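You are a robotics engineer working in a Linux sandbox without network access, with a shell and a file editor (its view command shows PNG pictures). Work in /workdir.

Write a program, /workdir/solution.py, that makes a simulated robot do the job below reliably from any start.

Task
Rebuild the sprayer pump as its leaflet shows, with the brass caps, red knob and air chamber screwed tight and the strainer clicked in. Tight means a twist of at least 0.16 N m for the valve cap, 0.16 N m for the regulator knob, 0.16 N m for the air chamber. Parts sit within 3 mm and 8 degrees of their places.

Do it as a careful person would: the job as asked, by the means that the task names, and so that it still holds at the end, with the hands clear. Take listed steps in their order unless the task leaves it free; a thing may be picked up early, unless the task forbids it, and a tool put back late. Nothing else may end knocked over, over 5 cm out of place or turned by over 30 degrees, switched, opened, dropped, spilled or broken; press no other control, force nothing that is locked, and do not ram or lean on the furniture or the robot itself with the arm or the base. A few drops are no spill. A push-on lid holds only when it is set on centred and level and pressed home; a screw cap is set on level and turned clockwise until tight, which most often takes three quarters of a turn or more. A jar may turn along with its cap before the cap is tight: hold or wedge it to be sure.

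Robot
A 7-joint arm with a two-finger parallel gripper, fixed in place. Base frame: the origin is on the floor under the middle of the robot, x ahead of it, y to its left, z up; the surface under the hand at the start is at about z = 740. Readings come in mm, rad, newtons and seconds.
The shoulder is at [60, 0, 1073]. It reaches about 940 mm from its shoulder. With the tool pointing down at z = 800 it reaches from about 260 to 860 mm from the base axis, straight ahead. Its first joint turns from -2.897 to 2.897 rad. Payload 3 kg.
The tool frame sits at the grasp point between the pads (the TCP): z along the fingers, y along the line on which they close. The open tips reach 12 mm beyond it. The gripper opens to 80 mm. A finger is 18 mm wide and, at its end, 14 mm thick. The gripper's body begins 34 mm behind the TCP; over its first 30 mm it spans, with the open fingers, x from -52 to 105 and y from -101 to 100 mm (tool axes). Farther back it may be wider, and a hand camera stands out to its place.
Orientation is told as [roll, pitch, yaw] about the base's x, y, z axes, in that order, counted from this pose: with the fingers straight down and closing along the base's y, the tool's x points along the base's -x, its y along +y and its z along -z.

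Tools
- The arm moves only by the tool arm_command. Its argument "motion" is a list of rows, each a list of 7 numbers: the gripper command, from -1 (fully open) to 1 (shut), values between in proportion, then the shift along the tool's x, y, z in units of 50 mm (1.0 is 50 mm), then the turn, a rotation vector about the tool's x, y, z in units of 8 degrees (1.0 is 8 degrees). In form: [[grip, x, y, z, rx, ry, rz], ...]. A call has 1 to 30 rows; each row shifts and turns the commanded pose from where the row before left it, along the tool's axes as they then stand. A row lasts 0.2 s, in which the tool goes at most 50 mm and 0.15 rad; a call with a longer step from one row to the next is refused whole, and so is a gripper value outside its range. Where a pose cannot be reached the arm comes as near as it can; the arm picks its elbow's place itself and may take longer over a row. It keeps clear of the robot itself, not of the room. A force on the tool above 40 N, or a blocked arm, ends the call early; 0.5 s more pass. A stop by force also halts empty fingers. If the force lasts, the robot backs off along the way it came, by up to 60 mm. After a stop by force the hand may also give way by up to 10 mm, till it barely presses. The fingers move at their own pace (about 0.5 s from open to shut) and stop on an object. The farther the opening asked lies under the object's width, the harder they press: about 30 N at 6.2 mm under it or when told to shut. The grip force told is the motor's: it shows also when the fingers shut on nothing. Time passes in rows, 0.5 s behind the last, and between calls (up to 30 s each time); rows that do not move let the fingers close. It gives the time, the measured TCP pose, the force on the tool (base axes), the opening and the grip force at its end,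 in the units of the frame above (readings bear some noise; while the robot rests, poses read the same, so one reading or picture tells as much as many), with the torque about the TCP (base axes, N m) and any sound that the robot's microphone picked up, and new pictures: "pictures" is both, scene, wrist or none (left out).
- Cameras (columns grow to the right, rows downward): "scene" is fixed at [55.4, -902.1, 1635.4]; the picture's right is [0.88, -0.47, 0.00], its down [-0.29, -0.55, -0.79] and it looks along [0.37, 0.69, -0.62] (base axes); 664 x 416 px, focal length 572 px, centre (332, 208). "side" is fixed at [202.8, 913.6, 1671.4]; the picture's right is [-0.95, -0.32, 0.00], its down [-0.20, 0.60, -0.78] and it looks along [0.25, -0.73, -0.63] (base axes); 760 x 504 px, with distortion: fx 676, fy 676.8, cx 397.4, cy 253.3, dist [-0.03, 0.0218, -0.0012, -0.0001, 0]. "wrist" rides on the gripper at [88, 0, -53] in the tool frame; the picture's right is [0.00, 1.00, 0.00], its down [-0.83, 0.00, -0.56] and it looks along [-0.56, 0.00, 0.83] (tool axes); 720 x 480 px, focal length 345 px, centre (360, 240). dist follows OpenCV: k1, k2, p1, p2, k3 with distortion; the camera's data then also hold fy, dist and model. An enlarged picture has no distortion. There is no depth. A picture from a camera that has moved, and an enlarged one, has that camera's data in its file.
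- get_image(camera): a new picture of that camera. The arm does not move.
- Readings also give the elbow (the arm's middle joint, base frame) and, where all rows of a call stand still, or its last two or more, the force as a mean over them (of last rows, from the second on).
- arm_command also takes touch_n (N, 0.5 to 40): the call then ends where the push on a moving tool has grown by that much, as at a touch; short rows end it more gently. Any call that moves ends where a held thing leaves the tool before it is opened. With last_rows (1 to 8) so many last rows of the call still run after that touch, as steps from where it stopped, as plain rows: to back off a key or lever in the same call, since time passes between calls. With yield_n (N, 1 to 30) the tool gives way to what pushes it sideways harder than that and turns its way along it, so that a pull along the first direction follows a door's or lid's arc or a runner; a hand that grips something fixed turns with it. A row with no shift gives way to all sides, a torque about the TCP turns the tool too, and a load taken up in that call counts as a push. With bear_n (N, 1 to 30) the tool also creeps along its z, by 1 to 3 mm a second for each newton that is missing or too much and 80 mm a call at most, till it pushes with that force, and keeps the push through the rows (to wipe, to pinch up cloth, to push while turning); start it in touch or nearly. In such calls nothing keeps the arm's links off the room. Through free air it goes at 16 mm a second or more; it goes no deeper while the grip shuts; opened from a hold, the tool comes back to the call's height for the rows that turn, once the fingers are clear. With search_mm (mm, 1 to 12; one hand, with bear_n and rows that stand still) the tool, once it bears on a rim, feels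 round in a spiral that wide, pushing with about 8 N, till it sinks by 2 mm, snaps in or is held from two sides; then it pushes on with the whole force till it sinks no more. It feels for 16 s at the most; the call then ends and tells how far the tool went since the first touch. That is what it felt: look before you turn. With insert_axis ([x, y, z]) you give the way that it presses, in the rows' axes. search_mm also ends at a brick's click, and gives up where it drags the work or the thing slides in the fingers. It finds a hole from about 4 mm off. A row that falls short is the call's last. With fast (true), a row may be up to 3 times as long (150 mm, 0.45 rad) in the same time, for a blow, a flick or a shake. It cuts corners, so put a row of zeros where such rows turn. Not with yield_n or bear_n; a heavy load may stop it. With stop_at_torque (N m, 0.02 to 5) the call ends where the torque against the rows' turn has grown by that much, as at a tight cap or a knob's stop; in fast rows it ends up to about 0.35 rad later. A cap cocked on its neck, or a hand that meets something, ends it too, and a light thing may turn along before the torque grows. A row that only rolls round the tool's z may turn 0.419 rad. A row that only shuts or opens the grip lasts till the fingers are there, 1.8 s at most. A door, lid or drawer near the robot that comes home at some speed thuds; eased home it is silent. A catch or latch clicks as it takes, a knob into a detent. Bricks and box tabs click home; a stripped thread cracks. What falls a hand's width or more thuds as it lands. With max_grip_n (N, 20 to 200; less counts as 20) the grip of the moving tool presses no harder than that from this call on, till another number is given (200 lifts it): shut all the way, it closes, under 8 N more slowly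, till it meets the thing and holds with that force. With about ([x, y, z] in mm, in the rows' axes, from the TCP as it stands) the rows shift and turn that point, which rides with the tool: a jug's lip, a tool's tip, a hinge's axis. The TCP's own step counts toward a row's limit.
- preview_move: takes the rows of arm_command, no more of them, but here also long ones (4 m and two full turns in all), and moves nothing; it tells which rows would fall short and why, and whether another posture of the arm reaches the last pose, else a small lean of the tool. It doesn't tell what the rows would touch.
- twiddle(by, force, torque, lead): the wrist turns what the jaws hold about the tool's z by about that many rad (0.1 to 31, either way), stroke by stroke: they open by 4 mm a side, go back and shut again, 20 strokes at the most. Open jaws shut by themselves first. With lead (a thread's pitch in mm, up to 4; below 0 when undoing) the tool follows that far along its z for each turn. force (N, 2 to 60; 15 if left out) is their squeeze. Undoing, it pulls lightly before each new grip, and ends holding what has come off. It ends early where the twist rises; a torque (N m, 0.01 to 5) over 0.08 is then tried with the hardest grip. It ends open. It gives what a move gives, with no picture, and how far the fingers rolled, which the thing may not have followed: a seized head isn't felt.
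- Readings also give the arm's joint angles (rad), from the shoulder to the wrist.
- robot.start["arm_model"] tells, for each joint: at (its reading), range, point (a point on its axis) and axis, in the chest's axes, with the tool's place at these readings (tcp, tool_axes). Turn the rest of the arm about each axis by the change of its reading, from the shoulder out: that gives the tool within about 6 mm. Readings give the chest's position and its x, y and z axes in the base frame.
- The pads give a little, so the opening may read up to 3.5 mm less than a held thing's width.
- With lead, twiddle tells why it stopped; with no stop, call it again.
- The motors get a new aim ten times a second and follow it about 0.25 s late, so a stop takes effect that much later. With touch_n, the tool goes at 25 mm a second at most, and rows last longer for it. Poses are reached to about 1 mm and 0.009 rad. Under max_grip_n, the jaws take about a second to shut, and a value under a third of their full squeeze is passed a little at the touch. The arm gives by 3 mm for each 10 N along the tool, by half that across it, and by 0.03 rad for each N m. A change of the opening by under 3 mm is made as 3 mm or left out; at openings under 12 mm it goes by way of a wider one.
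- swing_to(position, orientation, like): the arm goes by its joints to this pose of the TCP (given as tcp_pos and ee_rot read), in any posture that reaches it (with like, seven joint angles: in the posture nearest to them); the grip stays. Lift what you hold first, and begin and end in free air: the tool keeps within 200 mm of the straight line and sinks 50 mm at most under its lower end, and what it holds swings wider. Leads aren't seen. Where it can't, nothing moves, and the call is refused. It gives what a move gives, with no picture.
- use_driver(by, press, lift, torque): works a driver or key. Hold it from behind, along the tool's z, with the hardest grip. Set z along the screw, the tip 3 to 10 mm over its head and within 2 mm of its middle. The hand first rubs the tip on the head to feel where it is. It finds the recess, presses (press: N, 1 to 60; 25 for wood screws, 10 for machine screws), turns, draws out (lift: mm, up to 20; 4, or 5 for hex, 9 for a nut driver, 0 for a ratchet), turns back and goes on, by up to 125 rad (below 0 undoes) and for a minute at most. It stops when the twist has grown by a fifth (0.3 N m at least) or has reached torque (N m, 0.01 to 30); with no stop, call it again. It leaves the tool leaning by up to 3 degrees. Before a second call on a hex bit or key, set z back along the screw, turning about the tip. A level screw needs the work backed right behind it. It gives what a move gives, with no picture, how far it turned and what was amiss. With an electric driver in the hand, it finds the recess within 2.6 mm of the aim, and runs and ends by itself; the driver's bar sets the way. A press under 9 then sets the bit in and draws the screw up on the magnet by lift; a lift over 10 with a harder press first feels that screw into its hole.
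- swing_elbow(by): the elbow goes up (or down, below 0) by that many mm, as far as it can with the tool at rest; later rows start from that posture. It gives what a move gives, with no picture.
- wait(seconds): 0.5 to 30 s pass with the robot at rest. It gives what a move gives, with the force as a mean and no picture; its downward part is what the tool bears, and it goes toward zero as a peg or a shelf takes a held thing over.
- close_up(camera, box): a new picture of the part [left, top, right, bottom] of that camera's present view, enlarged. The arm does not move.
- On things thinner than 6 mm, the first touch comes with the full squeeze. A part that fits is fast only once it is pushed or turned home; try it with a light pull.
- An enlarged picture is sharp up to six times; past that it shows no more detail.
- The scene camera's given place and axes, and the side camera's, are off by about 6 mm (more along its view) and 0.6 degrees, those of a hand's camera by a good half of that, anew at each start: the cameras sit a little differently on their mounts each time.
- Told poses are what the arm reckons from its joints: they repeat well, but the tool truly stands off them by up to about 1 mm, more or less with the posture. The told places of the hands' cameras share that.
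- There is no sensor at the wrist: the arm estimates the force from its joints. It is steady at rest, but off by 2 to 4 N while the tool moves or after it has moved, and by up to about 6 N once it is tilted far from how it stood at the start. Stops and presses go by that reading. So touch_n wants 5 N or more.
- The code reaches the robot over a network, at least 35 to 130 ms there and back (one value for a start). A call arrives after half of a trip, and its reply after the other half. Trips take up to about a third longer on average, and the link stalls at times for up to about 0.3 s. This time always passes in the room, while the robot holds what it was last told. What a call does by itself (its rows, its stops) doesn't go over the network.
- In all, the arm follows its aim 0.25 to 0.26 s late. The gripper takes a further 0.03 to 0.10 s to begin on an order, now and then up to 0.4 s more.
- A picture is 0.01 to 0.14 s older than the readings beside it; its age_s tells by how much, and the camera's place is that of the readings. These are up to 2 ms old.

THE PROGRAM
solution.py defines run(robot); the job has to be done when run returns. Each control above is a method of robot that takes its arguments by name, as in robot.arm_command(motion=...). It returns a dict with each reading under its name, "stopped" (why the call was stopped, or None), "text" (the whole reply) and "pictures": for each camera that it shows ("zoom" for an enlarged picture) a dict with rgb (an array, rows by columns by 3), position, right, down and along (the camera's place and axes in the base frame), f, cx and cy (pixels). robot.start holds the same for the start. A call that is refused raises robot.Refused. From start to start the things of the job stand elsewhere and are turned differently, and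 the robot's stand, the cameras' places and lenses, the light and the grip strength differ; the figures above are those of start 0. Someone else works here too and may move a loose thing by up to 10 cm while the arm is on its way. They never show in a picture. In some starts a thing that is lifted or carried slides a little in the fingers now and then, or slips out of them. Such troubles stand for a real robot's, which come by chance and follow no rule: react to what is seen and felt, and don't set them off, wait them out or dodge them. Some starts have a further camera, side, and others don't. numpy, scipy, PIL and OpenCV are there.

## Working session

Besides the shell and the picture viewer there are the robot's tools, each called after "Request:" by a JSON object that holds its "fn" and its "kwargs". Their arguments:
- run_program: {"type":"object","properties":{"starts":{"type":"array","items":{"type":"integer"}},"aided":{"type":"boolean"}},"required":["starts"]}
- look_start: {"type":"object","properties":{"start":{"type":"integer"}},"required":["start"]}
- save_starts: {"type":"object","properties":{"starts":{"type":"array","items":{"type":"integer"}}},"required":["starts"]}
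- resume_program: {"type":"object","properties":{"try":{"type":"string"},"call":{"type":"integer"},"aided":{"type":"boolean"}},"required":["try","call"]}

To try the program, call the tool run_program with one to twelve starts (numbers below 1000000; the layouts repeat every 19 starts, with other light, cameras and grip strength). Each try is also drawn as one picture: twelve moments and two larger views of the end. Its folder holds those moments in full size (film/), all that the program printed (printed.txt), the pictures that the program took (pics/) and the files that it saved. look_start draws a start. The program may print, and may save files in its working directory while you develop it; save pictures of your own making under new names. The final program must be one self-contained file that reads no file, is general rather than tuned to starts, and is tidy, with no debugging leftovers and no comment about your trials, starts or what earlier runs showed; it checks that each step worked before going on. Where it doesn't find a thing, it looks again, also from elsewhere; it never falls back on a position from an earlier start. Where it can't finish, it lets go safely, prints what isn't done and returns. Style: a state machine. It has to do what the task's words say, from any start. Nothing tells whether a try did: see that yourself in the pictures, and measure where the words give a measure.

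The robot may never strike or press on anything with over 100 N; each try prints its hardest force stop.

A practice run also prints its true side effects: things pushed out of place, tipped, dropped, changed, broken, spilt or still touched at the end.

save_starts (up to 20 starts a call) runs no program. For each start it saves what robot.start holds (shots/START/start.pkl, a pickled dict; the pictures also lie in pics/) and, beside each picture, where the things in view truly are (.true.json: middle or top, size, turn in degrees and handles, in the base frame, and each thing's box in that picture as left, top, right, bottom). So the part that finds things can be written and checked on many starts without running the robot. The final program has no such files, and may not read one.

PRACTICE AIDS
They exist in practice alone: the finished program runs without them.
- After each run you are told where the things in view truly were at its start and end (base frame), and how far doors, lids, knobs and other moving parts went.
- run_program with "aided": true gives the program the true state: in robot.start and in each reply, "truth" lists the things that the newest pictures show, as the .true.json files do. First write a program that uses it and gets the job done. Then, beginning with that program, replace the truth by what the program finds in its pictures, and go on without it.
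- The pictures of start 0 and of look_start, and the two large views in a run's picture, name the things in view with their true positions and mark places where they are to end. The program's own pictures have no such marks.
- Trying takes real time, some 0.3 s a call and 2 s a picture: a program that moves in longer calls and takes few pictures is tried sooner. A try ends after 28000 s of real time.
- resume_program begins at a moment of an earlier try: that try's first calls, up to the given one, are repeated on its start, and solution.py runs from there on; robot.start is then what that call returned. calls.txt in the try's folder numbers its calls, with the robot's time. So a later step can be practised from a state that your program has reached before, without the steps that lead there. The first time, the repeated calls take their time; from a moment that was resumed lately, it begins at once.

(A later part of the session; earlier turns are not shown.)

```bash
cd /workdir && cat src/45_station.py
```

```text
# --------------------------------------------------------------------------------- the station

@dataclass
class Block:
    """An upright prism with rounded corners that stands on the table; in the pump's frame."""
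    middle: tuple
    half: tuple             # half length and width, without the rounding
    rounding: float
    top: float
    colours: tuple = ()     # the colours of parts that cannot be told from it
    turn: float = 0.0

    def points(self, margin=0.0):
        ring = circle(24) @ turn_z(np.pi / 24)
        ring = np.sign(ring) * (*self.half, 0.0) + ring * (self.rounding + margin)
        ring = ring @ turn_z(self.turn).T + (*self.middle, 0.0)
        return np.vstack([ring, ring + UP * self.top])

    def holds(self, spot, margin=0.0):
        return np.all(abs((spot[:2] - self.middle) @ turn_z(self.turn)[:2, :2]) < np.add(self.half, margin))


GREYS = ("steel", "white", "dark", "black", "mesh", "gleam", "hollow")
METALS = GREYS + ("brass", "yellow")
COLOURS = METALS + ("blue", "green", "red")
RED_PLATE = Block((0.0, 0.0), PLATE[:2], 0.0, PLATE[2], ("red",))
RING_BAR = Block((16.0, -175.0), (22.0, 8.5), 0.0, 15.0)
RACK = Block((-15.0, 237.0), (13.0, 88.0), 0.0, 12.0)
FIXTURES = [RED_PLATE, RING_BAR, RACK,
            Block((16.0, -175.0), (22.0, 22.0), 0.0, 4.0),              # the foot of the ring's stand
            Block((0.0, 0.0), (45.0, 85.0), 4.0, 28.0, METALS),         # the pump's body
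            Block((-34.0, -103.0), (1.0, 15.0), 8.0, 26.0, METALS)]     # its outlet
FIXTURES += [Block((x, y), (0.0, 0.0), 6.0, 10.0, GREYS) for x in (-52.0, 52.0) for y in (-101.0, 101.0)]
FIXTURES += [Block((x, y), (0.0, 0.0), radius, top, METALS) for x, y, rim in PORTS.values()
             for radius, top in ((20.0, 36.0), (NECK_RADIUS + 0.5, rim))]
TABLE_AREA = ((-385.0, -560.0), (370.0, 438.0))
OTHER_JOBS = [Block((10.0, -660.0), (105.0, 205.0), 0.0, 35.0, COLOURS), Block((270.0, -700.0), (120.0, 215.0), 0.0, 270.0, COLOURS),
              Block((0.0, 700.0), (400.0, 220.0), 0.0, 50.0), Block((0.0, 850.0), (400.0, 220.0), 0.0, 150.0),
              Block((270.0, 780.0), (120.0, 215.0), 0.0, 270.0), Block((875.0, 0.0), (500.0, 2000.0), 0.0, 2000.0)]


@dataclass
class Leaflet:
    """The leaning leaflet and its prop; in the pump's frame."""
    foot: tuple = (152.0, 0.0, 0.0)     # the middle of its lower edge
    turn: float = 0.0
    SLOPE, LENGTH, HALF_WIDTH, DEPTH = 1.035, 305.0, 215.0, 200.0
    RISE = np.array([np.cos(SLOPE), 0.0, np.sin(SLOPE)])

    def place(self, points):
        return np.asarray(points) @ turn_z(self.turn).T + self.foot

    def points(self):
        return self.place([corner + (0.0, side * self.HALF_WIDTH, 0.0) for side in (1, -1)
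                           for corner in (np.zeros(3), self.RISE * self.LENGTH, level(0.0) * self.DEPTH)])

    def blocks(self):
        steps = np.r_[np.arange(0.0, 40.0, 1.0), np.arange(40.0, self.DEPTH + 1.0, 4.0)]
        return [Block(self.place(((near + far) / 2, 0.0, 0.0))[:2], ((far - near) / 2, self.HALF_WIDTH), 0.0,
                      min(far * np.tan(self.SLOPE), self.LENGTH * self.RISE[2]), turn=self.turn)
                for near, far in zip(steps, steps[1:])]

    @classmethod
    def find(cls, sights, pump):
        """The place at which its edges best part paper from wood."""
        edge = [((0.0, y, 0.0), cls.RISE, -level(0.0)) for y in np.arange(-190.0, 191.0, 20.0)]
        edge += [(cls.RISE * up + (0.0, side * cls.HALF_WIDTH, 0.0), (0.0, -side, 0.0), (0.0, side, 0.0))
                 for up in np.arange(10.0, 150.0, 12.0) for side in (1.0, -1.0)]
        points, inward, outside = np.moveaxis(np.array(edge), 1, 0)
        papers = [cv2.GaussianBlur(sight.like["steel"], (0, 0), 1.5) for sight in sights]

        def contrast(leaflet):
            total = 0.0
            for sight, paper in zip(sights, papers):
                on, off = (sight.view.project(pump.place(leaflet.place(points + gap * way))) for way in (inward, outside))
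                total += np.sum((sample(paper, on) - sample(paper, off))[sight.decides(on, "steel")])
            return total

        best = cls()
        for step, counts, gap in ((6.0, (10, 0, 6), 5.0), (5.0, (0, 40, 0), 4.0), (2.0, (3, 2, 3), 4.0), (0.7, (3, 1, 3), 1.5)):
            steps = np.stack(np.meshgrid(*(np.arange(-n, n + 1) * step for n in counts)), axis=-1).reshape(-1, 3)
            best = max((cls(np.add(best.foot, (x, y, 0.0)), best.turn + turn / 250.0) for x, y, turn in steps), key=contrast)
        return best


def finger_shells(opening):
    """The corners of the fingers' convex pieces, in the tool's frame."""
    pad = corners((-9.0, 0.0, -6.0), (9.0, 14.0, TIP))
    link = np.vstack([corners((-9.0, 1.0, -5.0), (9.0, 15.0, -6.0)), corners((-11.0, 0.0, -24.0), (11.0, 28.0, -42.0))])
    return [(shell + (0.0, opening / 2, 0.0)) * (1.0, side, 1.0) for shell in (pad, link) for side in (1.0, -1.0)]


# ------------------------------------------------------------------------------- finding parts

def ramp(values, low, high):
    return np.clip(2.0 * (values - low) / (high - low) - 1.0, -1.0, 1.0)


def local_mean(image, weights, size):
    """The weighted mean of an image over about size pixels round each pixel."""
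    shape = image.shape[::-1]
    small = [cv2.resize(layer.astype(np.float32), (shape[0] // 8, shape[1] // 8), interpolation=cv2.INTER_AREA)
             for layer in (image * weights, weights)]
    total, share = (cv2.GaussianBlur(layer, (0, 0), size / 8.0) + 0.01 * layer.mean() for layer in small)
    return cv2.resize(total / share, shape)


def likeness(view):
    """For each colour how much each pixel looks like it, from -1 to 1, judged against the wood near it."""
    red, blue, light = view.tints()
    warmth, yellowness = red - blue, -blue - 1.15 * red
    size = 25.0 * view.scale(view.on_plane(np.array([view.width, view.height]) / 2, TABLE_Z))
    wood = (abs(yellowness) < 0.08) & (abs(warmth - 0.47) < 0.13)
    if wood.mean() > 0.03:
        wood_warmth, light = local_mean(warmth, wood, size), light - local_mean(light, wood, size)
    else:
        wood_warmth, light = 0.5, light - np.median(light)
    every = np.minimum.reduce
    like = {"steel": every([ramp(warmth, wood_warmth - 0.02, wood_warmth - 0.17), ramp(warmth, -0.2, -0.05),
                            ramp(yellowness, 0.3, 0.15)]),
            "blue": every([ramp(blue, -0.1, 0.16), ramp(red, 0.3, 0.0)]),
            "green": every([ramp(red, -0.02, -0.35), ramp(blue, 0.05, -0.15)]),
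            "red": every([ramp(red, 0.36, 0.7), ramp(blue, -0.9, -0.5)]),
            "brass": every([ramp(yellowness, 0.12, 0.36), ramp(yellowness, 1.3, 1.0), ramp(red, -0.2, -0.08)]),
            "yellow": every([ramp(yellowness, 0.4, 0.9), ramp(red, -0.2, -0.08)])}
    like["white"] = every([like["steel"], ramp(light, 0.1, 0.5)])
    like["dark"] = every([like["steel"], ramp(light, 0.5, 0.1)])
    like["black"] = every([like["steel"], ramp(light, 0.0, -0.3)])
    like["hollow"] = np.minimum(ramp(light, 0.8, 0.4), 0.8)
    like["mesh"] = np.maximum(like["steel"], like["green"])
    like["gleam"] = np.maximum.reduce([like["brass"], every([ramp(light, 0.4, 0.7), ramp(red, 0.3, 0.15)]),
                                       ramp(view.rgb[..., 1], 215.0, 245.0)])
    return like


class Sight:
    """A view, what its pixels look like, and where other things leave that undecided (likeness 0)."""

    def __init__(self, view, opening):
        self.view, self.like = view, likeness(view)
        self.hidden = np.zeros((view.height, view.width), bool)
        self.vague = {colour: self.hidden.copy() for colour in COLOURS}
        axes = view.told @ CAMERA_AXES.T
        tcp = view.picture["position"] - axes @ CAMERA_AT
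        for shell in finger_shells(opening):
            self.hidden |= self.covered(tcp + shell @ axes.T, 0.7 if shell[:, 2].max() > 0 else 3.0)

    def covered(self, points, margin=0.0):
        """The pixels that a convex thing covers, with a margin in mm."""
        depths = (points - self.view.eye) @ self.view.axes[:, 2] - 5.0
        front, back = points[depths > 0], points[depths <= 0]
        if not len(front):
            return np.zeros_like(self.hidden)
        shares = depths[depths > 0][:, None] / (depths[depths > 0][:, None] - depths[depths <= 0])
        cuts = front[:, None] + shares[..., None] * (back - front[:, None])
        mask = paint(np.zeros(self.hidden.shape, np.uint8), self.view.project(np.vstack([front, *cuts])))
        size = 2 * int(round(min(margin * self.view.scale(points.mean(axis=0)), 20.0))) + 1
        return cv2.dilate(mask, np.ones((size, size), np.uint8)) > 0

    def ignore(self, points, colours=COLOURS, margin=1.5):
        mask = self.covered(points, margin)
        for colour in colours:
            self.vague[colour] |= mask

    def evidence(self, colour):
        return np.where(self.hidden | (self.vague[colour] & (self.like[colour] > -0.5)), 0.0, self.like[colour])

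    def decides(self, pixels, colour):
        columns, rows = np.round(np.clip(pixels, 0, (self.view.width - 1, self.view.height - 1))).astype(int).T
        return self.view.shows(pixels) & ~self.hidden[rows, columns] & ~self.vague[colour][rows, columns]

    def face_of(self, part):
        """Pixels spread over a part's picture, for each of its pieces with its colour."""
        return [(colour, self.view.project(part.coloured([(h, r * share) for h, r in profile[1:-1] for share in (0.75, 0.9)], 12)))
                for colour, profile in part.kind.pieces]

    def shown_share(self, part):
        return float(np.mean(np.concatenate([self.decides(pixels, colour) for colour, pixels in self.face_of(part)])))

    def colour_share(self, part):
        """The share of a part's picture that has the part's colour."""
        return float(np.mean(np.concatenate([sample(self.like["gleam" if colour == "brass" else colour], pixels) > -0.3
                                             for colour, pixels in self.face_of(part)])))


def resting_axes(kind):
    """The ways in which a kind can come to rest, each with a weight for how likely that is."""
    if kind in (BALL, RING):
        return [(UP, 1.0)]
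    turns = 12 if kind in (SEAT, SPRING, CAGE, CAP, KNOB) else 24
    weight = 1.0 if kind in (STRAINER, CHAMBER) else 0.7
    lying = [(level(turn * np.pi / 12) * np.cos(kind.lean) + UP * np.sin(kind.lean), weight) for turn in range(turns)]
    return [(UP, 1.0)] + lying + [(-UP, 0.8)] * (kind is CAGE)


def explain_blob(sight, evidence, box, floor_at):
    """The parts that best account for the colours in a box of a view, best first."""
    view, (left, top, width, height) = sight.view, box
    middle = np.array([left + width / 2, top + height / 2])
    shrink = min(1.0, 1.2 / view.scale(view.on_plane(middle, TABLE_Z)))
    density = (shrink * view.scale(view.on_plane(middle, TABLE_Z))) ** 2
    size = (np.array([width, height]) * shrink + 70 * np.sqrt(density)).astype(int)
    offset = size / 2 - middle * shrink
    warp = np.column_stack([np.eye(2) * shrink, offset])
    inside = np.zeros(size[::-1], bool)
    low, high = (np.array([left, top]) * shrink + offset).astype(int), (size / 2 + np.array([width, height]) * shrink / 2).astype(int)
    inside[low[1] - 2:high[1] + 3, low[0] - 2:high[0] + 3] = True
    maps = {colour: cv2.warpAffine(image, warp, tuple(map(int, size))) for colour, image in evidence.items()}
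    maps = {colour: np.where(inside, image, np.minimum(image, 0.0)) for colour, image in maps.items()}

    guesses = []
    for kind in KINDS:
        main = max(kind.pieces, key=lambda piece: max(r for _, r in piece[1]))[0]
        shown = maps[main] if main != "brass" else maps["gleam"]
        if np.sum(shown > 0) / density < 0.5 * (kind.core * kind.radius) ** 2:
            continue
        for axis, weight in resting_axes(kind):
            part = Part.resting(kind, view.on_plane(middle, TABLE_Z + kind.radius), axis, TABLE_Z)
            layers = [(colour, view.project(points) * shrink) for colour, points in part.layers(view.eye)]
            every = np.vstack([pixels for _, pixels in layers])
            corner = every.min(axis=0)
            labels = np.zeros((every.max(axis=0) - corner + 2).astype(int)[::-1], np.uint8)
            if np.any(np.array(labels.shape[::-1]) >= size):
                continue
            for colour, pixels in layers:
                paint(labels, pixels - corner, 99 if colour == "any" else COLOURS.index(colour) + 1)
            masks = {COLOURS[label - 1]: (labels == label).astype(np.float32) for label in np.unique(labels) if 0 < label < 99}
            weight *= 1.2 if "dark" in masks else 1.0
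            guesses.append((part, weight, masks, labels > 0, view.project(part.centre) * shrink - corner))

    found = []
    while guesses and len(found) < 6:
        leaders, alive = {}, []
        for guess in guesses:
            part, weight, masks, cover, anchor = guess
            scores = sum(cv2.matchTemplate(maps[colour], mask, cv2.TM_CCORR) for colour, mask in masks.items())
            _, score, _, place = cv2.minMaxLoc(scores)
            match = score / sum(mask.sum() for mask in masks.values())
            if match > 0.3:
                alive.append(guess)
                entry = (weight * match ** 1.5 * cover.sum(), match, place, guess)
                group = part.kind, round(part.axis[2])
                leaders[group] = max(leaders.get(group, entry), entry, key=lambda e: e[0])
        guesses, finalists = alive, []
        for score, match, place, (part, _, _, cover, anchor) in sorted(leaders.values(), key=lambda e: -e[0])[:3]:
            pixel, rise = (place + anchor - offset) / shrink, part.centre[2] - TABLE_Z
            part = replace(part, centre=view.on_plane(pixel, floor_at(view, pixel, rise) + rise))
            part, agree = fit_resting(part, [sight])
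            finalists.append((score * (0.3 + agree), replace(part, match=float(np.sqrt(match * agree))), place, cover))
        if not finalists:
            break
        _, part, (x, y), cover = max(finalists, key=lambda entry: entry[0])
        found.append(part)
        taken = np.zeros(inside.shape, np.uint8)
        taken[y:y + cover.shape[0], x:x + cover.shape[1]] = cover
        rim = cv2.dilate(taken, np.ones((3, 3), np.uint8)) > 0
        maps = {colour: np.where(rim, np.where(taken, -0.4, 0.0), image).astype(np.float32) for colour, image in maps.items()}
    return found


def find_parts(sight, floor_at):
    """All parts that a sight shows."""
    evidence = {colour: sight.evidence(colour).astype(np.float32) for colour in COLOURS}
    coloured = (np.max([evidence[colour] for colour in COLOURS if colour != "hollow"], axis=0) > 0.2).astype(np.uint8)
    count, _, stats, middles = cv2.connectedComponentsWithStats(cv2.morphologyEx(coloured, cv2.MORPH_CLOSE, np.ones((3, 3))))
    found, view = [], sight.view
    for box, middle in zip(stats[1:count], middles[1:count]):
        scale = view.scale(view.on_plane(middle, TABLE_Z))
        if scale > 0.5 and box[4] / scale ** 2 > 60.0 and max(box[2:4]) / scale < 250.0:
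            found += explain_blob(sight, evidence, box[:4], floor_at)
    return found


def fit_outline(part, sights, shifts, turns=(), reaches=(3.0, 1.5, 1.0), spread=4.0):
    """Moves a part along shifts and about turns till its outline lies on the edges in the sights.

    Gives the moved part and the share of the outline to be seen that agrees with it.
    """
    total = np.zeros(len(shifts) + len(turns))
    agree = 0.0
    for reach in reaches:
        slopes, misses, looked = [], [], 0
        for sight in sights:
            view = sight.view
            scale = view.scale(part.centre)
            for points, normals, colour in part.outline(view):
                pixels = view.project(points)
                image = sight.like["gleam" if colour == "brass" else colour]
                seen, strength = probe(-image, pixels, normals, max(reach * scale, 1.5), max(0.25 * scale, 0.7))
                clear = sight.decides(pixels + normals * 0.5 * scale, colour)
                good = clear & (strength > 0.08)
                looked += clear.sum()
                moves = [*shifts, *(np.cross(turn, points - part.centre) / 20.0 for turn in turns)]
                slopes.append(np.column_stack([np.sum((view.project(points + 0.1 * move) - pixels) * normals, axis=1)
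                                               for move in moves])[good] / (0.1 * scale))
                misses.append(np.sum((seen - pixels) * normals, axis=1)[good] / scale)
        slopes, misses = np.vstack(slopes), np.concatenate(misses)
        slopes = np.column_stack([slopes, np.ones(len(slopes))])    # blur makes an outline swell or shrink
        prior = np.diag([1.0 / spread ** 2] * len(total) + [max(0.5, 0.5 * scale ** 2)])
        step = np.zeros(len(total) + 1)
        for _ in range(8):
            weights = 1.0 / (1.0 + ((misses - slopes @ step) / (0.3 * reach)) ** 2)
            step = np.linalg.solve((slopes.T * weights) @ slopes + prior,
                                   (slopes.T * weights) @ misses - prior @ np.r_[total, 0.0])
        total += step[:-1]
        agree = np.sum(abs(misses - slopes @ step) < max(0.5, 1.5 / scale)) / max(looked, 20)
        turn = Rotation.from_rotvec(step[len(shifts):-1] @ np.reshape(turns, (-1, 3)) / 20.0)
        part = replace(part, centre=part.centre + step[:len(shifts)] @ shifts, axis=turn.apply(part.axis))
    return part, float(agree)


def fit_resting(part, sights):
    return fit_outline(part, sights, np.eye(3)[:2], [UP] if part.lying else [])
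```

```bash
cd /workdir && cat src/60_plan.py
```

```text
# ------------------------------------------------------------------------------------ planning

# How each kind is held to be fitted: the height of the fingertips over its foot, and its width there.
FIT_HOLD = {SEAT: (4.5, 22.0), BALL: (4.0, 16.0), CAGE: (15.5, 22.0), CAP: (6.0, 36.8), PLUNGER: (14.0, 11.8),
            SPRING: (8.0, 20.6), KNOB: (16.0, 37.0), STRAINER: (33.5, 13.0), RING: (6.0, 7.0), CHAMBER: (38.0, 43.8)}
RING_WALL = 16.3        # the ring is pinched by its wall, this far from its middle
# The stretch of each kind, along its axis, by which it is moved about the table.
WAIST = {SEAT: (0.5, 8.5), BALL: (5.5, 10.5), CAGE: (1.0, 21.0), CAP: (1.0, 21.0), PLUNGER: (0.5, 10.0),
         SPRING: (1.0, 21.0), KNOB: (2.0, 38.0), STRAINER: (22.0, 31.0), RING: (0.0, 4.0), CHAMBER: (2.0, 58.0)}
# How far each kind may lean when it is let go and still come to stand, or to lie.
STANDS_FROM = {SEAT: 0.8, CAGE: 0.45, CAP: 0.6, PLUNGER: 0.6, SPRING: 0.45, KNOB: 0.35, STRAINER: 0.08, CHAMBER: 0.08}
LIES_FROM = {CAGE: 0.45, CAP: 0.3, KNOB: 0.45}
MARGINS = (7.0, 4.5, 2.5, 1.0)
PITCHES = np.arange(-5, 12) * 0.1
PAD_SPOTS = np.array([(0.0, 0.0, 1.0), (0.0, 0.0, 7.0), (-5.0, 0.0, 8.5), (3.0, 0.0, 9.5), (6.0, 0.0, 9.5)])
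HAND_BODY = np.vstack([lattice((-32.0, -102.0, -100.0), (32.0, 102.0, -34.0), 13.0),
                       lattice((-25.0, -32.0, -40.0), (25.0, 25.0, 4.0), 12.0) @ CAMERA_AXES.T + CAMERA_AT,
                       lattice((32.0, -15.0, -110.0), (80.0, 15.0, -68.0), 15.0),
                       lattice((-52.0, -40.0, -110.0), (-32.0, 40.0, -44.0), 13.0)])


@lru_cache(maxsize=64)
def hand_points(opening):
    """Points all over the hand, in the tool's frame."""
    finger = np.vstack([lattice((-9.0, 0.0, -5.0), (9.0, 14.0, TIP), 4.7)] + [
        lattice((-10.0, 0.0, z), (10.0, 14.0 + (-5.0 - z) * 0.68, z), 6.0) for z in (-11.0, -18.0, -26.0)])
    finger = finger + (0.0, opening / 2, 0.0)
    return np.vstack([finger, finger * (1.0, -1.0, 1.0), HAND_BODY])


def placed(points, pose):
    return pose[:3] + points @ tool_axes(*pose[3:]).T


def lowest_tip(pitch):
    """How far the fingertips reach below the TCP."""
    return TIP * np.cos(pitch) + 9.0 * abs(np.sin(pitch))


def in_hand(part, pos, axes):
    """A part's place in the tool's frame."""
    return replace(part, centre=(part.centre - pos) @ axes, axis=part.axis @ axes)


def in_room(held, pos, axes):
    return replace(held, centre=pos + axes @ held.centre, axis=axes @ held.axis)


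def yaws_round(point, step=np.radians(10.0)):
    """All yaws, the most comfortable at a point first."""
    turns = np.arange(-np.pi, np.pi, step) + YAW_MIDDLE
    return bearing(point) + turns[np.argsort(abs(turns))]


def yaw_at(point, yaw):
    """The same yaw, counted so that the last joint gets to it at a point."""
    middle = bearing(point) + YAW_MIDDLE
    return middle + wrap(yaw - middle)


class Purpose(Enum):
    FIT = auto()        # the part goes straight to the pump
    STAND = auto()      # it is stood up on the table
    LAY = auto()        # it is upside down, and is laid on its side to be stood up next
    SHIFT = auto()      # it is put where it is easier to get at


@lru_cache(maxsize=None)
def hand_depth(pitch):
    """How far the hand's body reaches below the TCP."""
    return -np.min(HAND_BODY @ tool_axes(0.0, pitch)[2])


def resting_height(held, pitch):
    """The height of the TCP over the table at which a held part, or else the fingertips, all but touch it."""
    return max(0.3 - in_room(held, np.zeros(3), tool_axes(0.0, pitch)).bottom, 1.5 + lowest_tip(pitch))


def turned_pitches(held, purpose):
    """The pitches from which a held part would come to stand, or to lie, each with its lean; the surest first."""
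    exact, leeway, drop = np.arctan2(held.axis[0], -held.axis[2]), STANDS_FROM[held.kind], 0.0
    if purpose is Purpose.LAY:
        exact, leeway, drop = exact - np.copysign(np.pi / 2, exact), LIES_FROM[held.kind], 6.0
    for lean in np.arange(0.0, leeway + 0.01, 0.04):
        pitch = exact - np.sign(exact) * lean
        if -0.7 < pitch < 1.25 and hand_depth(round(pitch, 2)) + 3.0 < resting_height(held, pitch) + drop:
            yield pitch, lean


@dataclass
class Grasp:
    purpose: Purpose
    pose: np.ndarray
    span: float         # the part's width between the pads
    merit: float
    opening: float      # between the fingers as they go down round the part


class Planner:
    """Finds grasps, places and ways on which the arm touches nothing."""

    def __init__(self, kinematics, bench):
        self.kinematics, self.bench = kinematics, bench
        self.thorough = False       # whether to search finely, and to make do with hardly any room

    def terrains(self, blocks):
        return {margin: Terrain(self.bench.pump, blocks, margin) for margin in MARGINS + (0.1,) * self.thorough}

    def reaches(self, pose, terrain):
        """The joint angles for a pose, if there are any that keep the wrist and forearm clear."""
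        joints = self.kinematics.solve(pose)
        return joints if joints is not None and terrain.shortfall(self.kinematics.links(joints)) <= 0 else None

    def best(self, grasps, terrains, accept=lambda grasp: True):
        """The best of some grasps, by merit and by the room round the open fingers."""
        rated = []
        for grasp in grasps:
            if self.kinematics.too_far(grasp.pose):
                continue
            fitting = []
            for margin, terrain in reversed(terrains.items()):
                opening = min(round(grasp.opening + 2.0 * np.clip(margin + 1.5, 2.0, 6.0)), 80)
                if terrain.shortfall(placed(hand_points(opening), grasp.pose)) > 0:
                    break
                fitting = [replace(grasp, merit=grasp.merit + 3.0 * np.log(margin), opening=opening)]
            rated += fitting
        for grasp in sorted(rated, key=lambda g: -g.merit)[:250]:
            if self.reaches(grasp.pose, terrains[MARGINS[1]]) is not None and accept(grasp):
                return grasp
        return None

    def grasp(self, part, near_yaw=None, shift_only=False, without=()):
        """The best way to pick a part up, or None."""
        terrains = self.terrains(self.bench.blocks([part, *without]))

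        def comfort(yaw):
            return -0.4 * abs(yaw - bearing(part.centre)) + (near_yaw is not None and abs(yaw - near_yaw) < 0.12)

        grasp = None
        if part.kind is RING or (part.upright and not shift_only):
            grasp = self.best(self.from_above(part, Purpose.SHIFT if shift_only else Purpose.FIT, comfort), terrains,
                              lambda g: self.kinematics.solve(g.pose + (*level(bearing(g.pose)) * 10.0, 0.0, 0.0)) is not None)
        elif not shift_only:
            grasp = self.best(self.turning(part, comfort), terrains)
        return grasp or self.best(self.slanted(part, Purpose.SHIFT, comfort) + self.endwise(part, comfort), terrains)

    def blockers(self, part):
        """The loose parts that must go before a part can be picked up, the nearest first."""
        others = sorted((other for other in self.bench.loose if other is not part), key=lambda o: apart(o.centre, part.centre))
        for other in others[:5]:
            if self.grasp(part, without=[other]) is not None:
                return [other]
        grasp = self.grasp(part, without=others)
        if grasp is None:
            return []
        points = np.vstack([placed(hand_points(grasp.opening), grasp.pose), self.kinematics.links(self.kinematics.solve(grasp.pose))])
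        return [other for other in others if Terrain(self.bench.pump, self.bench.blocks_of(other), MARGINS[1]).shortfall(points) > 0]

    def from_above(self, part, purpose, comfort):
        """Grasps with the fingers straight down, as a part is held to be fitted."""
        tips, span = FIT_HOLD[part.kind]
        pos = part.at(max(tips, self.bench.pump.origin[2] + 1.3 - part.bottom) + TIP)
        return [Grasp(purpose, make_pose(pos + tool_axes(yaw)[:, 1] * aside, yaw), span, comfort(yaw), span)
                for yaw in yaws_round(pos) for aside in ((RING_WALL, -RING_WALL) if part.kind is RING else (0.0,))]

    def slanted(self, part, purpose, comfort):
        """Grasps at any slant that take a part by its waist. To shift a lying one, they may be a little askew."""
        (low, high), span = WAIST[part.kind], 2.0 * part.kind.radius
        waist = np.array([part.at(height) for height in np.linspace(low, high, 29)])
        spots = waist[[14, 22] if high - low < 30.0 else [3, 11, 17, 22, 27]]
        if part.lying:
            skews = (0.0, -0.2, 0.2, -0.4, 0.4) if purpose is Purpose.SHIFT else (0.0,)
            along = np.arctan2(part.axis[1], part.axis[0])
            yaws = [(yaw_at(part.centre, along + turn + skew), abs(skew)) for turn in (0.0, np.pi) for skew in skews]
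        else:
            yaws = [(yaw, 0.0) for yaw in yaws_round(part.centre, np.radians(3.0 if self.thorough else 10.0))]
        floor, points, grasps = part.bottom, part.points(), []
        for (yaw, skew), pitch in product(yaws, PITCHES):
            axes, room = tool_axes(yaw, pitch), span / np.cos(skew) + 18.0 * np.tan(skew)
            if self.kinematics.too_far(make_pose(part.centre - 15.0 * axes[:, 2], yaw, pitch)):
                continue
            merit = comfort(yaw) - 5.0 * skew - max(2.0 * pitch, -6.0 * pitch) * (purpose is Purpose.SHIFT)
            for spot, on_pad in product(spots, PAD_SPOTS * (np.copysign(1.0, pitch), 1.0, 1.0)):
                pos = spot - axes @ on_pad
                pos[2] = max(pos[2], floor + 2.0 + lowest_tip(pitch))
                x, _, z = ((waist - pos) @ axes).T
                covered = np.mean((abs(x) < 8.5) & (z > -5.0) & (z < TIP - 1.0)) * (high - low)
                if covered >= 3.5 and np.min((points - pos) @ axes[:, 2]) > -30.0:
                    hold = 0.3 * min(covered, 12.0) - 0.06 * on_pad[2] - 0.05 * apart(spot, part.centre)
                    grasps.append(Grasp(purpose, make_pose(pos, yaw, pitch), span, merit + hold, room))
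        return grasps

    def endwise(self, part, comfort):
        """Grasps that take a lying part by its ends. The pads sit off its axis, to bear on a hollow foot's wall."""
        yaws = [yaw_at(part.centre, np.arctan2(part.axis[1], part.axis[0]) + turn) for turn in (-np.pi / 2, np.pi / 2)]
        return [Grasp(Purpose.SHIFT, make_pose(part.centre - tool_axes(yaw, pitch) @ (-4.0, 0.0, 8.0), yaw, pitch),
                      part.kind.height, comfort(yaw) - 4.0 - 2.0 * abs(pitch), part.kind.height)
                for yaw, pitch in product(yaws, PITCHES) if part.lying]

    def turning(self, part, comfort):
        """Grasps from which a lying part can be stood up, or one that is upside down be laid on its side."""
        grasps = []
        for grasp in self.slanted(part, Purpose.LAY if part.inverted else Purpose.STAND, comfort):
            held = in_hand(part, grasp.pose[:3], tool_axes(*grasp.pose[3:]))
            for _, lean in islice(turned_pitches(held, grasp.purpose), 1):
                grasps.append(replace(grasp, merit=grasp.merit - 3.0 * lean))
        return grasps

    def put_down(self, held, purpose, now):
        """The pose in which to let a held part go, at a clear spot within easy reach."""
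        pump = self.bench.pump
        room, clear = self.bench.terrain(32.0), self.bench.terrain(5.0)
        spots = [pump.place((x, y, 0.0)) for x in np.arange(-310.0, 0.0, 25.0) for y in np.arange(-380.0, 381.0, 25.0)]
        spots = [spot for spot in spots if 430.0 < np.hypot(*spot[:2]) < 690.0
                 and room.shortfall(spot + UP * 33.0 + np.vstack([circle(12) * held.kind.radius, np.zeros(3)])) <= 0]
        spots.sort(key=lambda spot: apart(spot, now) + 0.7 * apart(spot, pump.origin))
        pitches = [now[4]] if purpose is Purpose.SHIFT else [pitch for pitch, _ in turned_pitches(held, purpose)]
        points, dead_ends = hand_points(round(2.0 * held.kind.radius + 14.0)), 0
        for pitch, spot in product(pitches, spots[:60]):
            height = max(resting_height(held, pitch), hand_depth(round(pitch, 2)) + 2.0 if purpose is Purpose.LAY else 0.0)
            for yaw in sorted(yaws_round(spot, np.radians(20.0)), key=lambda y: abs(y - bearing(spot) - now[3] + bearing(now))):
                pose = make_pose(at_height(spot - tool_axes(yaw, pitch) @ held.centre, spot[2] + height), yaw, pitch)
                if clear.shortfall(placed(points, pose)) > 0 or self.reaches(pose, clear) is None:
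                    continue
                part = self.come_to_rest(in_room(held, pose[:3], tool_axes(yaw, pitch)), purpose)
                if dead_ends < 40 and not self.leads_on(part):
                    dead_ends += 1
                elif self.route(now, pose, 2.0 * held.kind.radius, held):
                    return pose
        raise Trouble("there is no room to put the part down")

    def leads_on(self, part):
        """Whether a part that is put down can be taken for its next handling."""
        if part.upright:
            return True
        return self.best(self.turning(part, lambda yaw: 0.0), self.terrains(self.bench.blocks())) is not None

    def come_to_rest(self, part, purpose):
        axis = UP if purpose is Purpose.STAND else part.laid() if purpose is Purpose.LAY else part.axis
        return replace(Part.resting(part.kind, part.centre, axis, self.bench.pump.origin[2]), trust=1.0)

    def stance(self, held, foot, opening, near_yaw):
        """The best upright pose that brings a held part's foot to a place on the pump, with room to open the fingers."""
        blocks = [block for block in self.bench.blocks() if apart(block.middle, self.bench.pump.local(foot)) > 5.0]
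        stances = [Grasp(Purpose.FIT, make_pose(foot - tool_axes(yaw) @ held.at(0.0), yaw), opening,
                         -0.4 * abs(yaw - near_yaw) - 0.3 * abs(yaw - bearing(foot)), opening - 5.0) for yaw in yaws_round(foot)]
        stance = self.best(stances, self.terrains(blocks))
        if stance is None:
            raise Trouble("there is no room for the hand at the port")
        return stance.pose

    def look_pose(self, spot, yaw, opening, height, off):
        """A pose from which the hand camera looks down on a spot, from as near as it can to a level offset."""
        terrain = self.bench.airway()
        back = -level(bearing(spot))
        stances = [(yaw, 0.3), (yaw, 0.6), (bearing(spot), 0.3), (bearing(spot) + np.pi, 0.6), (bearing(spot), 0.0)]
        for aside, rise, (yaw, pitch) in product((0.0, 45.0, 90.0, 140.0), (0.0, 50.0, 100.0), stances):
            eye = spot + off + back * aside + UP * (height + rise)
            pose = camera_pose(eye, yaw, pitch)
            x, y, z = (spot - eye) @ tool_axes(yaw, pitch) @ CAMERA_AXES
            if (abs(x) < 0.6 * z and -0.42 * z < y < 0.05 * z and not self.kinematics.too_far(pose - (*back * 12.0, 0, 0))
                    and terrain.shortfall(placed(hand_points(round(opening)), pose)) <= 0 and self.reaches(pose, terrain) is not None):
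                return pose
        raise Trouble("there is no place to look from")

    def route(self, start, goal, opening, held=None):
        """Poses that lead from start up, across and down to goal, as low as is safe; or None."""
        terrain = self.bench.airway()
        points = hand_points(round(opening))
        points = points if held is None else np.vstack([points, held.points()])

        def drawn_in(pose):
            return pose - (*level(bearing(pose)) * max(np.hypot(*pose[:2]) - 600.0, 0.0), 0.0, 0.0)

        def upright(pose):
            return make_pose(drawn_in(pose)[:3], pose[3])

        best = None
        for via in ([], [drawn_in(start)], [drawn_in(goal)], [drawn_in(start), drawn_in(goal)],
                    [upright(start), upright(goal)], [drawn_in(start), upright(start), upright(goal), drawn_in(goal)]):
            poses = self.skim([start, *via, goal], points, terrain)
            if poses is not None:
                rise = max(pose[2] for pose in poses) - max(start[2], goal[2], poses[0][2], poses[-1][2])
                if best is None or rise < best[0]:
                    best = (rise, poses)
                if rise < 70.0:
                    break
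        return None if best is None else best[1]

    def skim(self, waypoints, points, terrain):
        """Poses along waypoints, each raised till it clears the terrain; None if one is out of reach."""
        poses = [waypoints[0]]
        for a, b in zip(waypoints, waypoints[1:]):
            count = int(np.ceil(max(apart(a, b) / 14.0, np.hypot(*(b - a)[3:]) / 0.066, 1.0)))
            poses += [a + (b - a) * (i + 1) / count for i in range(count)]
        poses = np.array(poses)
        joints, needs = self.kinematics.solve(poses[0]), []
        for pose, turn in zip(poses, np.gradient(poses[:, 3] - bearing(poses.T))):
            pose = raised(pose, max(terrain.shortfall(placed(points, pose)), 0.0))
            joints = self.kinematics.solve(pose, joints)
            if joints is None or (joints[5] < 0.25 and abs(pose[4]) > 0.05 and abs(turn) > 0.015):
                return None             # a slanted tool that turns on a straight wrist would flip it
            needs.append(pose[2] + max(terrain.shortfall(self.kinematics.links(joints)), 0.0))
        steps = abs(np.subtract.outer(np.arange(len(poses)), np.arange(len(poses))))
        poses[:, 2] = np.max(np.array(needs) - 9.0 * np.maximum(steps - 2, 0), axis=1)
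        return [*poses[:-1:2], poses[-1]]
```

```bash
cd /workdir && sed -n 1,290p src/70_job.py
```

```text
# ------------------------------------------------------------------------------------- the job

VALVES = ("valve 1", "valve 2", "valve 3")
STEPS = ([(kind, port) for kind in (SEAT, BALL) for port in (*VALVES, "regulator")]
         + [(kind, port) for kind in (CAGE, CAP) for port in VALVES]
         + [(PLUNGER, "regulator"), (SPRING, "regulator"), (KNOB, "regulator"), (STRAINER, "inlet"),
            (RING, "chamber"), (CHAMBER, "chamber")])
# The height of each kind's foot over the table once it is fitted.
HOME = {SEAT: 22.2, BALL: 28.3, CAGE: 31.2, CAP: 35.0, PLUNGER: 43.8, SPRING: 54.3, KNOB: 42.0, STRAINER: 26.1,
        RING: 35.3, CHAMBER: 39.0}
# The height of the foot at which the hand stops, for the kinds that are then turned or pressed home.
SET_ON = {CAP: 40.0, KNOB: 48.0, CHAMBER: 44.3, STRAINER: 27.3}
SCREWED = (CAP, KNOB, CHAMBER)
DROPPED = (SEAT, BALL, CAGE, RING)      # these are let go with the fingertips on the port's rim
# What a sunken part shows once it is home: circles that have or lack a colour.
# Each is (colour, least likeness, height, radius, whether it has the colour).
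MARKS = {SEAT: (("blue", 0.0, 9.0, 8.5, True), ("blue", 0.7, 9.0, 13.5, False)),
         BALL: (("steel", -0.5, 16.0, 2.5, True), ("blue", 0.0, 8.0, 5.0, False)),
         RING: (("black", -0.95, 3.0, 17.5, True), ("black", 0.0, 11.7, 13.0, False))}
SEATED = 2.0            # a held part that stays higher than this over its place has met something
LEAD = 2.0              # the pitch of the threads
TWIST = 0.3             # N m; what the threads are tightened to
LEAST_TWIST = 0.2       # N m; what they must then be felt to bear
PATIENCE = 8            # setbacks in one step before the job is given up
# Camera places (pump's frame), yaws and pitches.
PORT_VIEWS = (((-70.0, 0.0, 200.0), 0.0, 0.0), ((20.0, -75.0, 240.0), 1.5, 0.5), ((-10.0, 0.0, 290.0), 0.0, 0.3),
              ((20.0, 75.0, 240.0), -1.5, 0.5))
TABLE_VIEWS = ([((-5.0, y, 330.0), 0.0, 0.0) for y in (300.0, 20.0, -270.0)]
               + [((-200.0, y, 380.0), 0.0, 0.38) for y in (-270.0, 20.0, 300.0)])
FURTHER_VIEWS = ([((x, y, 260.0), 1.57, 0.45) for x, y in ((-120.0, 330.0), (60.0, 330.0), (60.0, 130.0), (-120.0, 130.0))]
                 + [((x, y, 260.0), 1.57, 0.45) for x, y in ((-120.0, -90.0), (60.0, -90.0), (60.0, -330.0), (-120.0, -330.0))]
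                 + [((-280.0, y, 300.0), 0.0, 0.45) for y in (-400.0, -130.0, 150.0)])


class State(Enum):
    FIND_PUMP = auto()      # locates the pump and calibrates the hand camera on its ports
    SURVEY = auto()         # looks the table over for the loose parts
    CHOOSE = auto()         # picks out the part to take next
    EXAMINE = auto()        # measures it from close by
    PICK = auto()           # takes it
    PUT_DOWN = auto()       # stands it up, or puts it where it is easier to get at
    INSERT = auto()         # brings it to its port
    SCREW = auto()          # turns it tight
    PRESS = auto()          # pushes it till it clicks
    CHECK = auto()          # makes sure that it is home
    NUDGE = auto()          # helps a seat or the ring down if it has stuck on the way
    TAKE_OFF = auto()       # takes any other part off again if it is not home
    RECOVER = auto()        # gets the hand clear after a setback
    LEAVE = auto()          # lets go and goes up
    END = auto()


class Job:
    """The state machine: each state is a method that gives the next state."""

    def __init__(self, robot):
        self.robot, self.arm, self.kinematics = robot, Arm(robot), Kinematics(robot.start)
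        self.mount, self.cast = np.zeros(6), View(robot.start["pictures"]["wrist"]).colour_cast()
        self.bench = self.planner = None
        self.calibrated = self.surveyed = False
        self.todo, self.setbacks = list(STEPS), 0
        self.part = self.grasp = None       # the part in question and how it is taken
        self.out_of_turn = False            # whether it is only moved, before its own step is due
        self.doubted = None                 # where it stood when it last seemed to have been moved
        self.held = None                    # the same part in the tool's frame, while it is in the hand
        self.at_port = False                # whether it may have been left at its port
        self.fast = False                   # whether it has been felt to be tight, or heard to click
        self.lost_at = None                 # where to look first for a part that has gone

    def run(self):
        state = State.FIND_PUMP
        while state is not State.END:
            try:
                state = getattr(self, state.name.lower())()
            except (Trouble, self.robot.Refused) as trouble:
                print(f"{state.name.lower()}: {trouble}")
                self.arm.take_stock()
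                self.setbacks += 1
                state = State.END if state is State.LEAVE else State.RECOVER
            if self.setbacks > PATIENCE and state not in (State.LEAVE, State.END):
                state = State.LEAVE
        for kind, port in self.todo:
            print(f"not done: the {kind.name} at the {port} port")

    # ---- looking and moving

    def picture(self):
        return View(self.robot.get_image(camera="wrist")["pictures"]["wrist"], self.mount, self.cast)

    def zoom(self, points, margin=0.0):
        """An enlarged picture of some points and what lies within a margin round them."""
        eye = self.arm.pos + self.arm.axes @ (CAMERA_AT + CAMERA_AXES @ self.mount[:3])
        seen = (points - eye) @ self.arm.axes @ CAMERA_AXES
        wide = self.robot.start["pictures"]["wrist"]
        pixels = (wide["cx"], wide["cy"]) + wide["f"] * seen[:, :2] / seen[:, 2:]
        pad, size = wide["f"] * margin / seen[:, 2].mean(), np.array(np.shape(wide["rgb"])[1::-1])
        low = np.clip(pixels.min(axis=0) - pad, 0, size - 40)
        high = np.clip(pixels.max(axis=0) + pad, low + 40, size)
        reply = self.robot.close_up(camera="wrist", box=[int(v) for v in (*low, *high)])
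        return View(reply["pictures"]["zoom"], self.mount, self.cast)

    def sight_of(self, part, margin):
        return self.bench.sight(self.zoom(part.points(), margin), self.arm.opening)

    def travel(self, goal, opening=None, rest=2):
        """Goes to a pose over everything in the way."""
        arm = self.arm
        poses = self.planner.route(arm.aim, goal, max(arm.opening, opening or 0.0), self.held)
        if poses is None:
            raise Trouble("there is no free way")
        step = 45.0 if self.held is None else 30.0
        if poses[0][2] > arm.aim[2] + 1.0:
            arm.follow(poses[0], step=20.0)
        arm.width = arm.width if opening is None else opening
        if poses[-1][2] > goal[2] + 1.0:
            arm.follow(*poses, step=step, rest=1)
            arm.follow(goal, step=15.0, rest=rest)
        else:
            arm.follow(*poses, goal, step=step, rest=rest)

    def look_at(self, spot, height, yaw=None):
        """Takes the camera over a spot, and there lets the arm regain its usual posture.

        After a setback it stands off to one side or another, since a glare may have spoilt the last look.
        """
        arm = self.arm
        yaw = bearing(spot) + np.clip(arm.aim[3] - bearing(spot), -1.6, 3.2) if yaw is None else yaw
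        off = level(2.4 * self.setbacks / 0.5) * 25.0 * (self.setbacks > 1.0)
        self.travel(self.planner.look_pose(spot, yaw, 60.0, height, off), 60.0)
        posture = self.kinematics.solve(arm.aim)
        if posture is not None and abs(posture - arm.joints).max() > 0.35:
            arm.anchor(posture)

    def hover(self, eye, yaw, pitch):
        """Takes the camera to a place high over the table, drawn in as far as the reach demands."""
        pump = self.bench.pump
        pose = camera_pose(pump.place(eye), pump.heading + yaw, pitch)
        for _ in range(20):
            if self.kinematics.solve(pose + (*level(bearing(pose)) * 15.0, 0.0, 0.0)) is not None:
                break
            pose[:3] -= 10.0 * level(bearing(pose))
        self.travel(pose, 80.0)

    def carried(self):
        """The held part, in the base frame."""
        return in_room(self.held, self.arm.pos, self.arm.axes)

    def release(self, width):
        """Lets the held part go and rises clear of it."""
        arm, top = self.arm, self.carried().points()[:, 2].max()
        arm.open(width)
        self.held = None
        arm.rise(max(top + TIP + 8.0 - arm.pos[2], 8.0))

    def fitted_part(self, step=None):
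        """The part of a step, by default of the present one, where it is to end."""
        kind, port = step or self.todo[0]
        return Part.resting(kind, self.bench.pump.rim(port), UP, self.bench.pump.origin[2] + HOME[kind])

    def over_port(self, height, yaw, opening):
        """Brings the empty fingertips to a height over the rim of the present step's port."""
        rim = self.bench.pump.rim(self.todo[0][1])
        self.travel(make_pose(rim + UP * (height + TIP), yaw_at(rim, yaw)), opening)
        return rim

    # ---- finding things

    def find_pump(self):
        arm = self.arm
        arm.rise(max(TABLE_Z + 200.0 - arm.aim[2], 1.0), step=30.0)
        arm.anchor()
        views = [View(self.robot.start["pictures"][camera]) for camera in ("wrist", "scene")]
        if self.setbacks:
            side = (0.0, 0.5, -0.5)[self.setbacks % 3]
            arm.follow(make_pose(at_height(level(side) * 520.0, 1120.0), side), rest=2)
            views = [self.picture(), View(self.robot.get_image(camera="scene")["pictures"]["scene"])]
        _, pump = max(map(spot_pump, views), key=lambda found: found[0])
        if pump is None:
            raise Trouble("the pump is not in sight")
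        self.bench = Bench(pump)
        self.planner, views = Planner(self.kinematics, self.bench), []
        for eye, yaw, pitch in PORT_VIEWS:
            self.hover(eye, yaw, pitch)
            views.append(self.zoom(pump.place(corners((-65.0, -105.0, 20.0), (65.0, 105.0, 55.0)))))
        pump, mount, agree = calibrate(views, pump)
        if agree < 0.7:
            raise Trouble("the pump's ports are not where they seemed")
        self.bench.pump, self.mount, self.calibrated, self.setbacks = pump, mount, True, 0
        return State.SURVEY

    def survey(self):
        """Looks where a part was lost, then over the table, then from other sides, till no part is missing."""
        bench, places = self.bench, TABLE_VIEWS + FURTHER_VIEWS
        if not self.surveyed:
            views = []
            for place in TABLE_VIEWS:
                self.hover(*place)
                views.append(self.picture())
            bench.leaflet = Leaflet.find([Sight(view, 80.0) for view in views[:3]], bench.pump)
            for view in views:
                bench.update(bench.sight(view, 80.0))
            self.surveyed, places = True, FURTHER_VIEWS
        if self.lost_at is not None:
            spot, self.lost_at = at_height(self.lost_at, bench.pump.origin[2]), None
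            self.look_at(spot, 280.0)
            bench.update(bench.sight(self.picture(), 60.0))
        for place in places:
            if not bench.missing():
                break
            self.hover(*place)
            bench.update(bench.sight(self.picture(), 80.0))
        return State.CHOOSE

    def choose(self):
        """Takes on the easiest part of the kind that is due, or else one that has to be moved first."""
        if not self.todo:
            return State.LEAVE
        planner, (kind, _) = self.planner, self.todo[0]
        stock = self.bench.stock(kind)
        if not stock:
            self.bench.refuted = []
            self.setbacks += 2
            raise Trouble(f"no {kind.name} is in sight")

        def options(parts, shift_only):
            self.out_of_turn = shift_only
            return [(grasp, part) for part in parts if (grasp := planner.grasp(part, shift_only=shift_only))]

        found = (options(self.walled_in_later(), True) or options(stock, False)
                 or options([blocker for part in stock for blocker in planner.blockers(part)], True))
        if found:
            self.grasp, self.part = max(found, key=lambda o: (o[0].purpose is Purpose.FIT, o[0].merit + o[1].trust))
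        else:
            print(f"no {kind.name} seems within reach")
            self.grasp, self.part, self.out_of_turn, planner.thorough = None, stock[0], False, True
            self.setbacks += 1
        return State.EXAMINE

    def walled_in_later(self):
        """The parts of the last steps that the arm could not get at over the tall knob and strainer."""
        if self.setbacks > 3 or (KNOB, "regulator") not in self.todo[1:]:
            return []
        later = Planner(self.kinematics, replace(self.bench, loose=[], fitted=[self.fitted_part(step) for step in STEPS[:-1]]))
        return [part for kind in (STRAINER, CHAMBER) for part in self.bench.stock(kind) if later.grasp(part) is None]

    def examine(self):
        """Looks at the chosen part and its neighbours from close by, and plans the grasp anew."""
        bench, guess, yaw = self.bench, self.part, self.grasp and self.grasp.pose[3]
        self.look_at(guess.centre, 180.0, yaw)
        bench.update(bench.sight(self.picture(), self.arm.opening))
        sight = self.sight_of(guess, 22.0)
        found = [part for part in find_parts(sight, bench.floor_at) if part.match > 0.4 and overlap(part, guess)]
        bench.swap([part for part in bench.loose if overlap(part, guess)])
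        if not found:
            print(f"the {guess.kind.name} is not where it was")
            bench.refuted.append(guess)
            self.lost_at = guess.centre if guess.kind in bench.missing() else None
            self.setbacks += 0.5
            return State.SURVEY
        part = self.part = replace(found[0], trust=found[0].match * 1.5)
        if part.lying and part.kind in LIES_FROM and part.axis @ guess.axis < -0.5:
            part.axis = -part.axis      # from above, the ends of such a part look alike
        elif part.upright and part.kind in (CAP, KNOB) and hollow_share(part, sight.view) > 0.5:
            part.axis = -UP
        self.note("exam", sight)
        bench.swap([], [part])
        if self.part.kind is not guess.kind:
            self.setbacks += 0.5
            return State.SURVEY
        self.grasp = self.planner.grasp(self.part, yaw, self.out_of_turn)
        return State.PICK if self.grasp else State.CHOOSE

    # ---- handling a part

    def pick(self):
        part = self.part
        self.come_over()
        sight = self.sight_of(part, 12.0)
        self.bench.hide_foreground(sight, part)
        self.note("pre", sight)
        if has_moved(part, sight) and (self.doubted is None or apart(self.doubted, part.centre) > 1.5):
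            print(f"the {part.kind.name} seems to have been moved")
            self.doubted = part.centre
            self.setbacks += 0.5
            return State.EXAMINE
        self.straddle()
        self.lift()
        return State.INSERT if self.grasp.purpose is Purpose.FIT else State.PUT_DOWN
```

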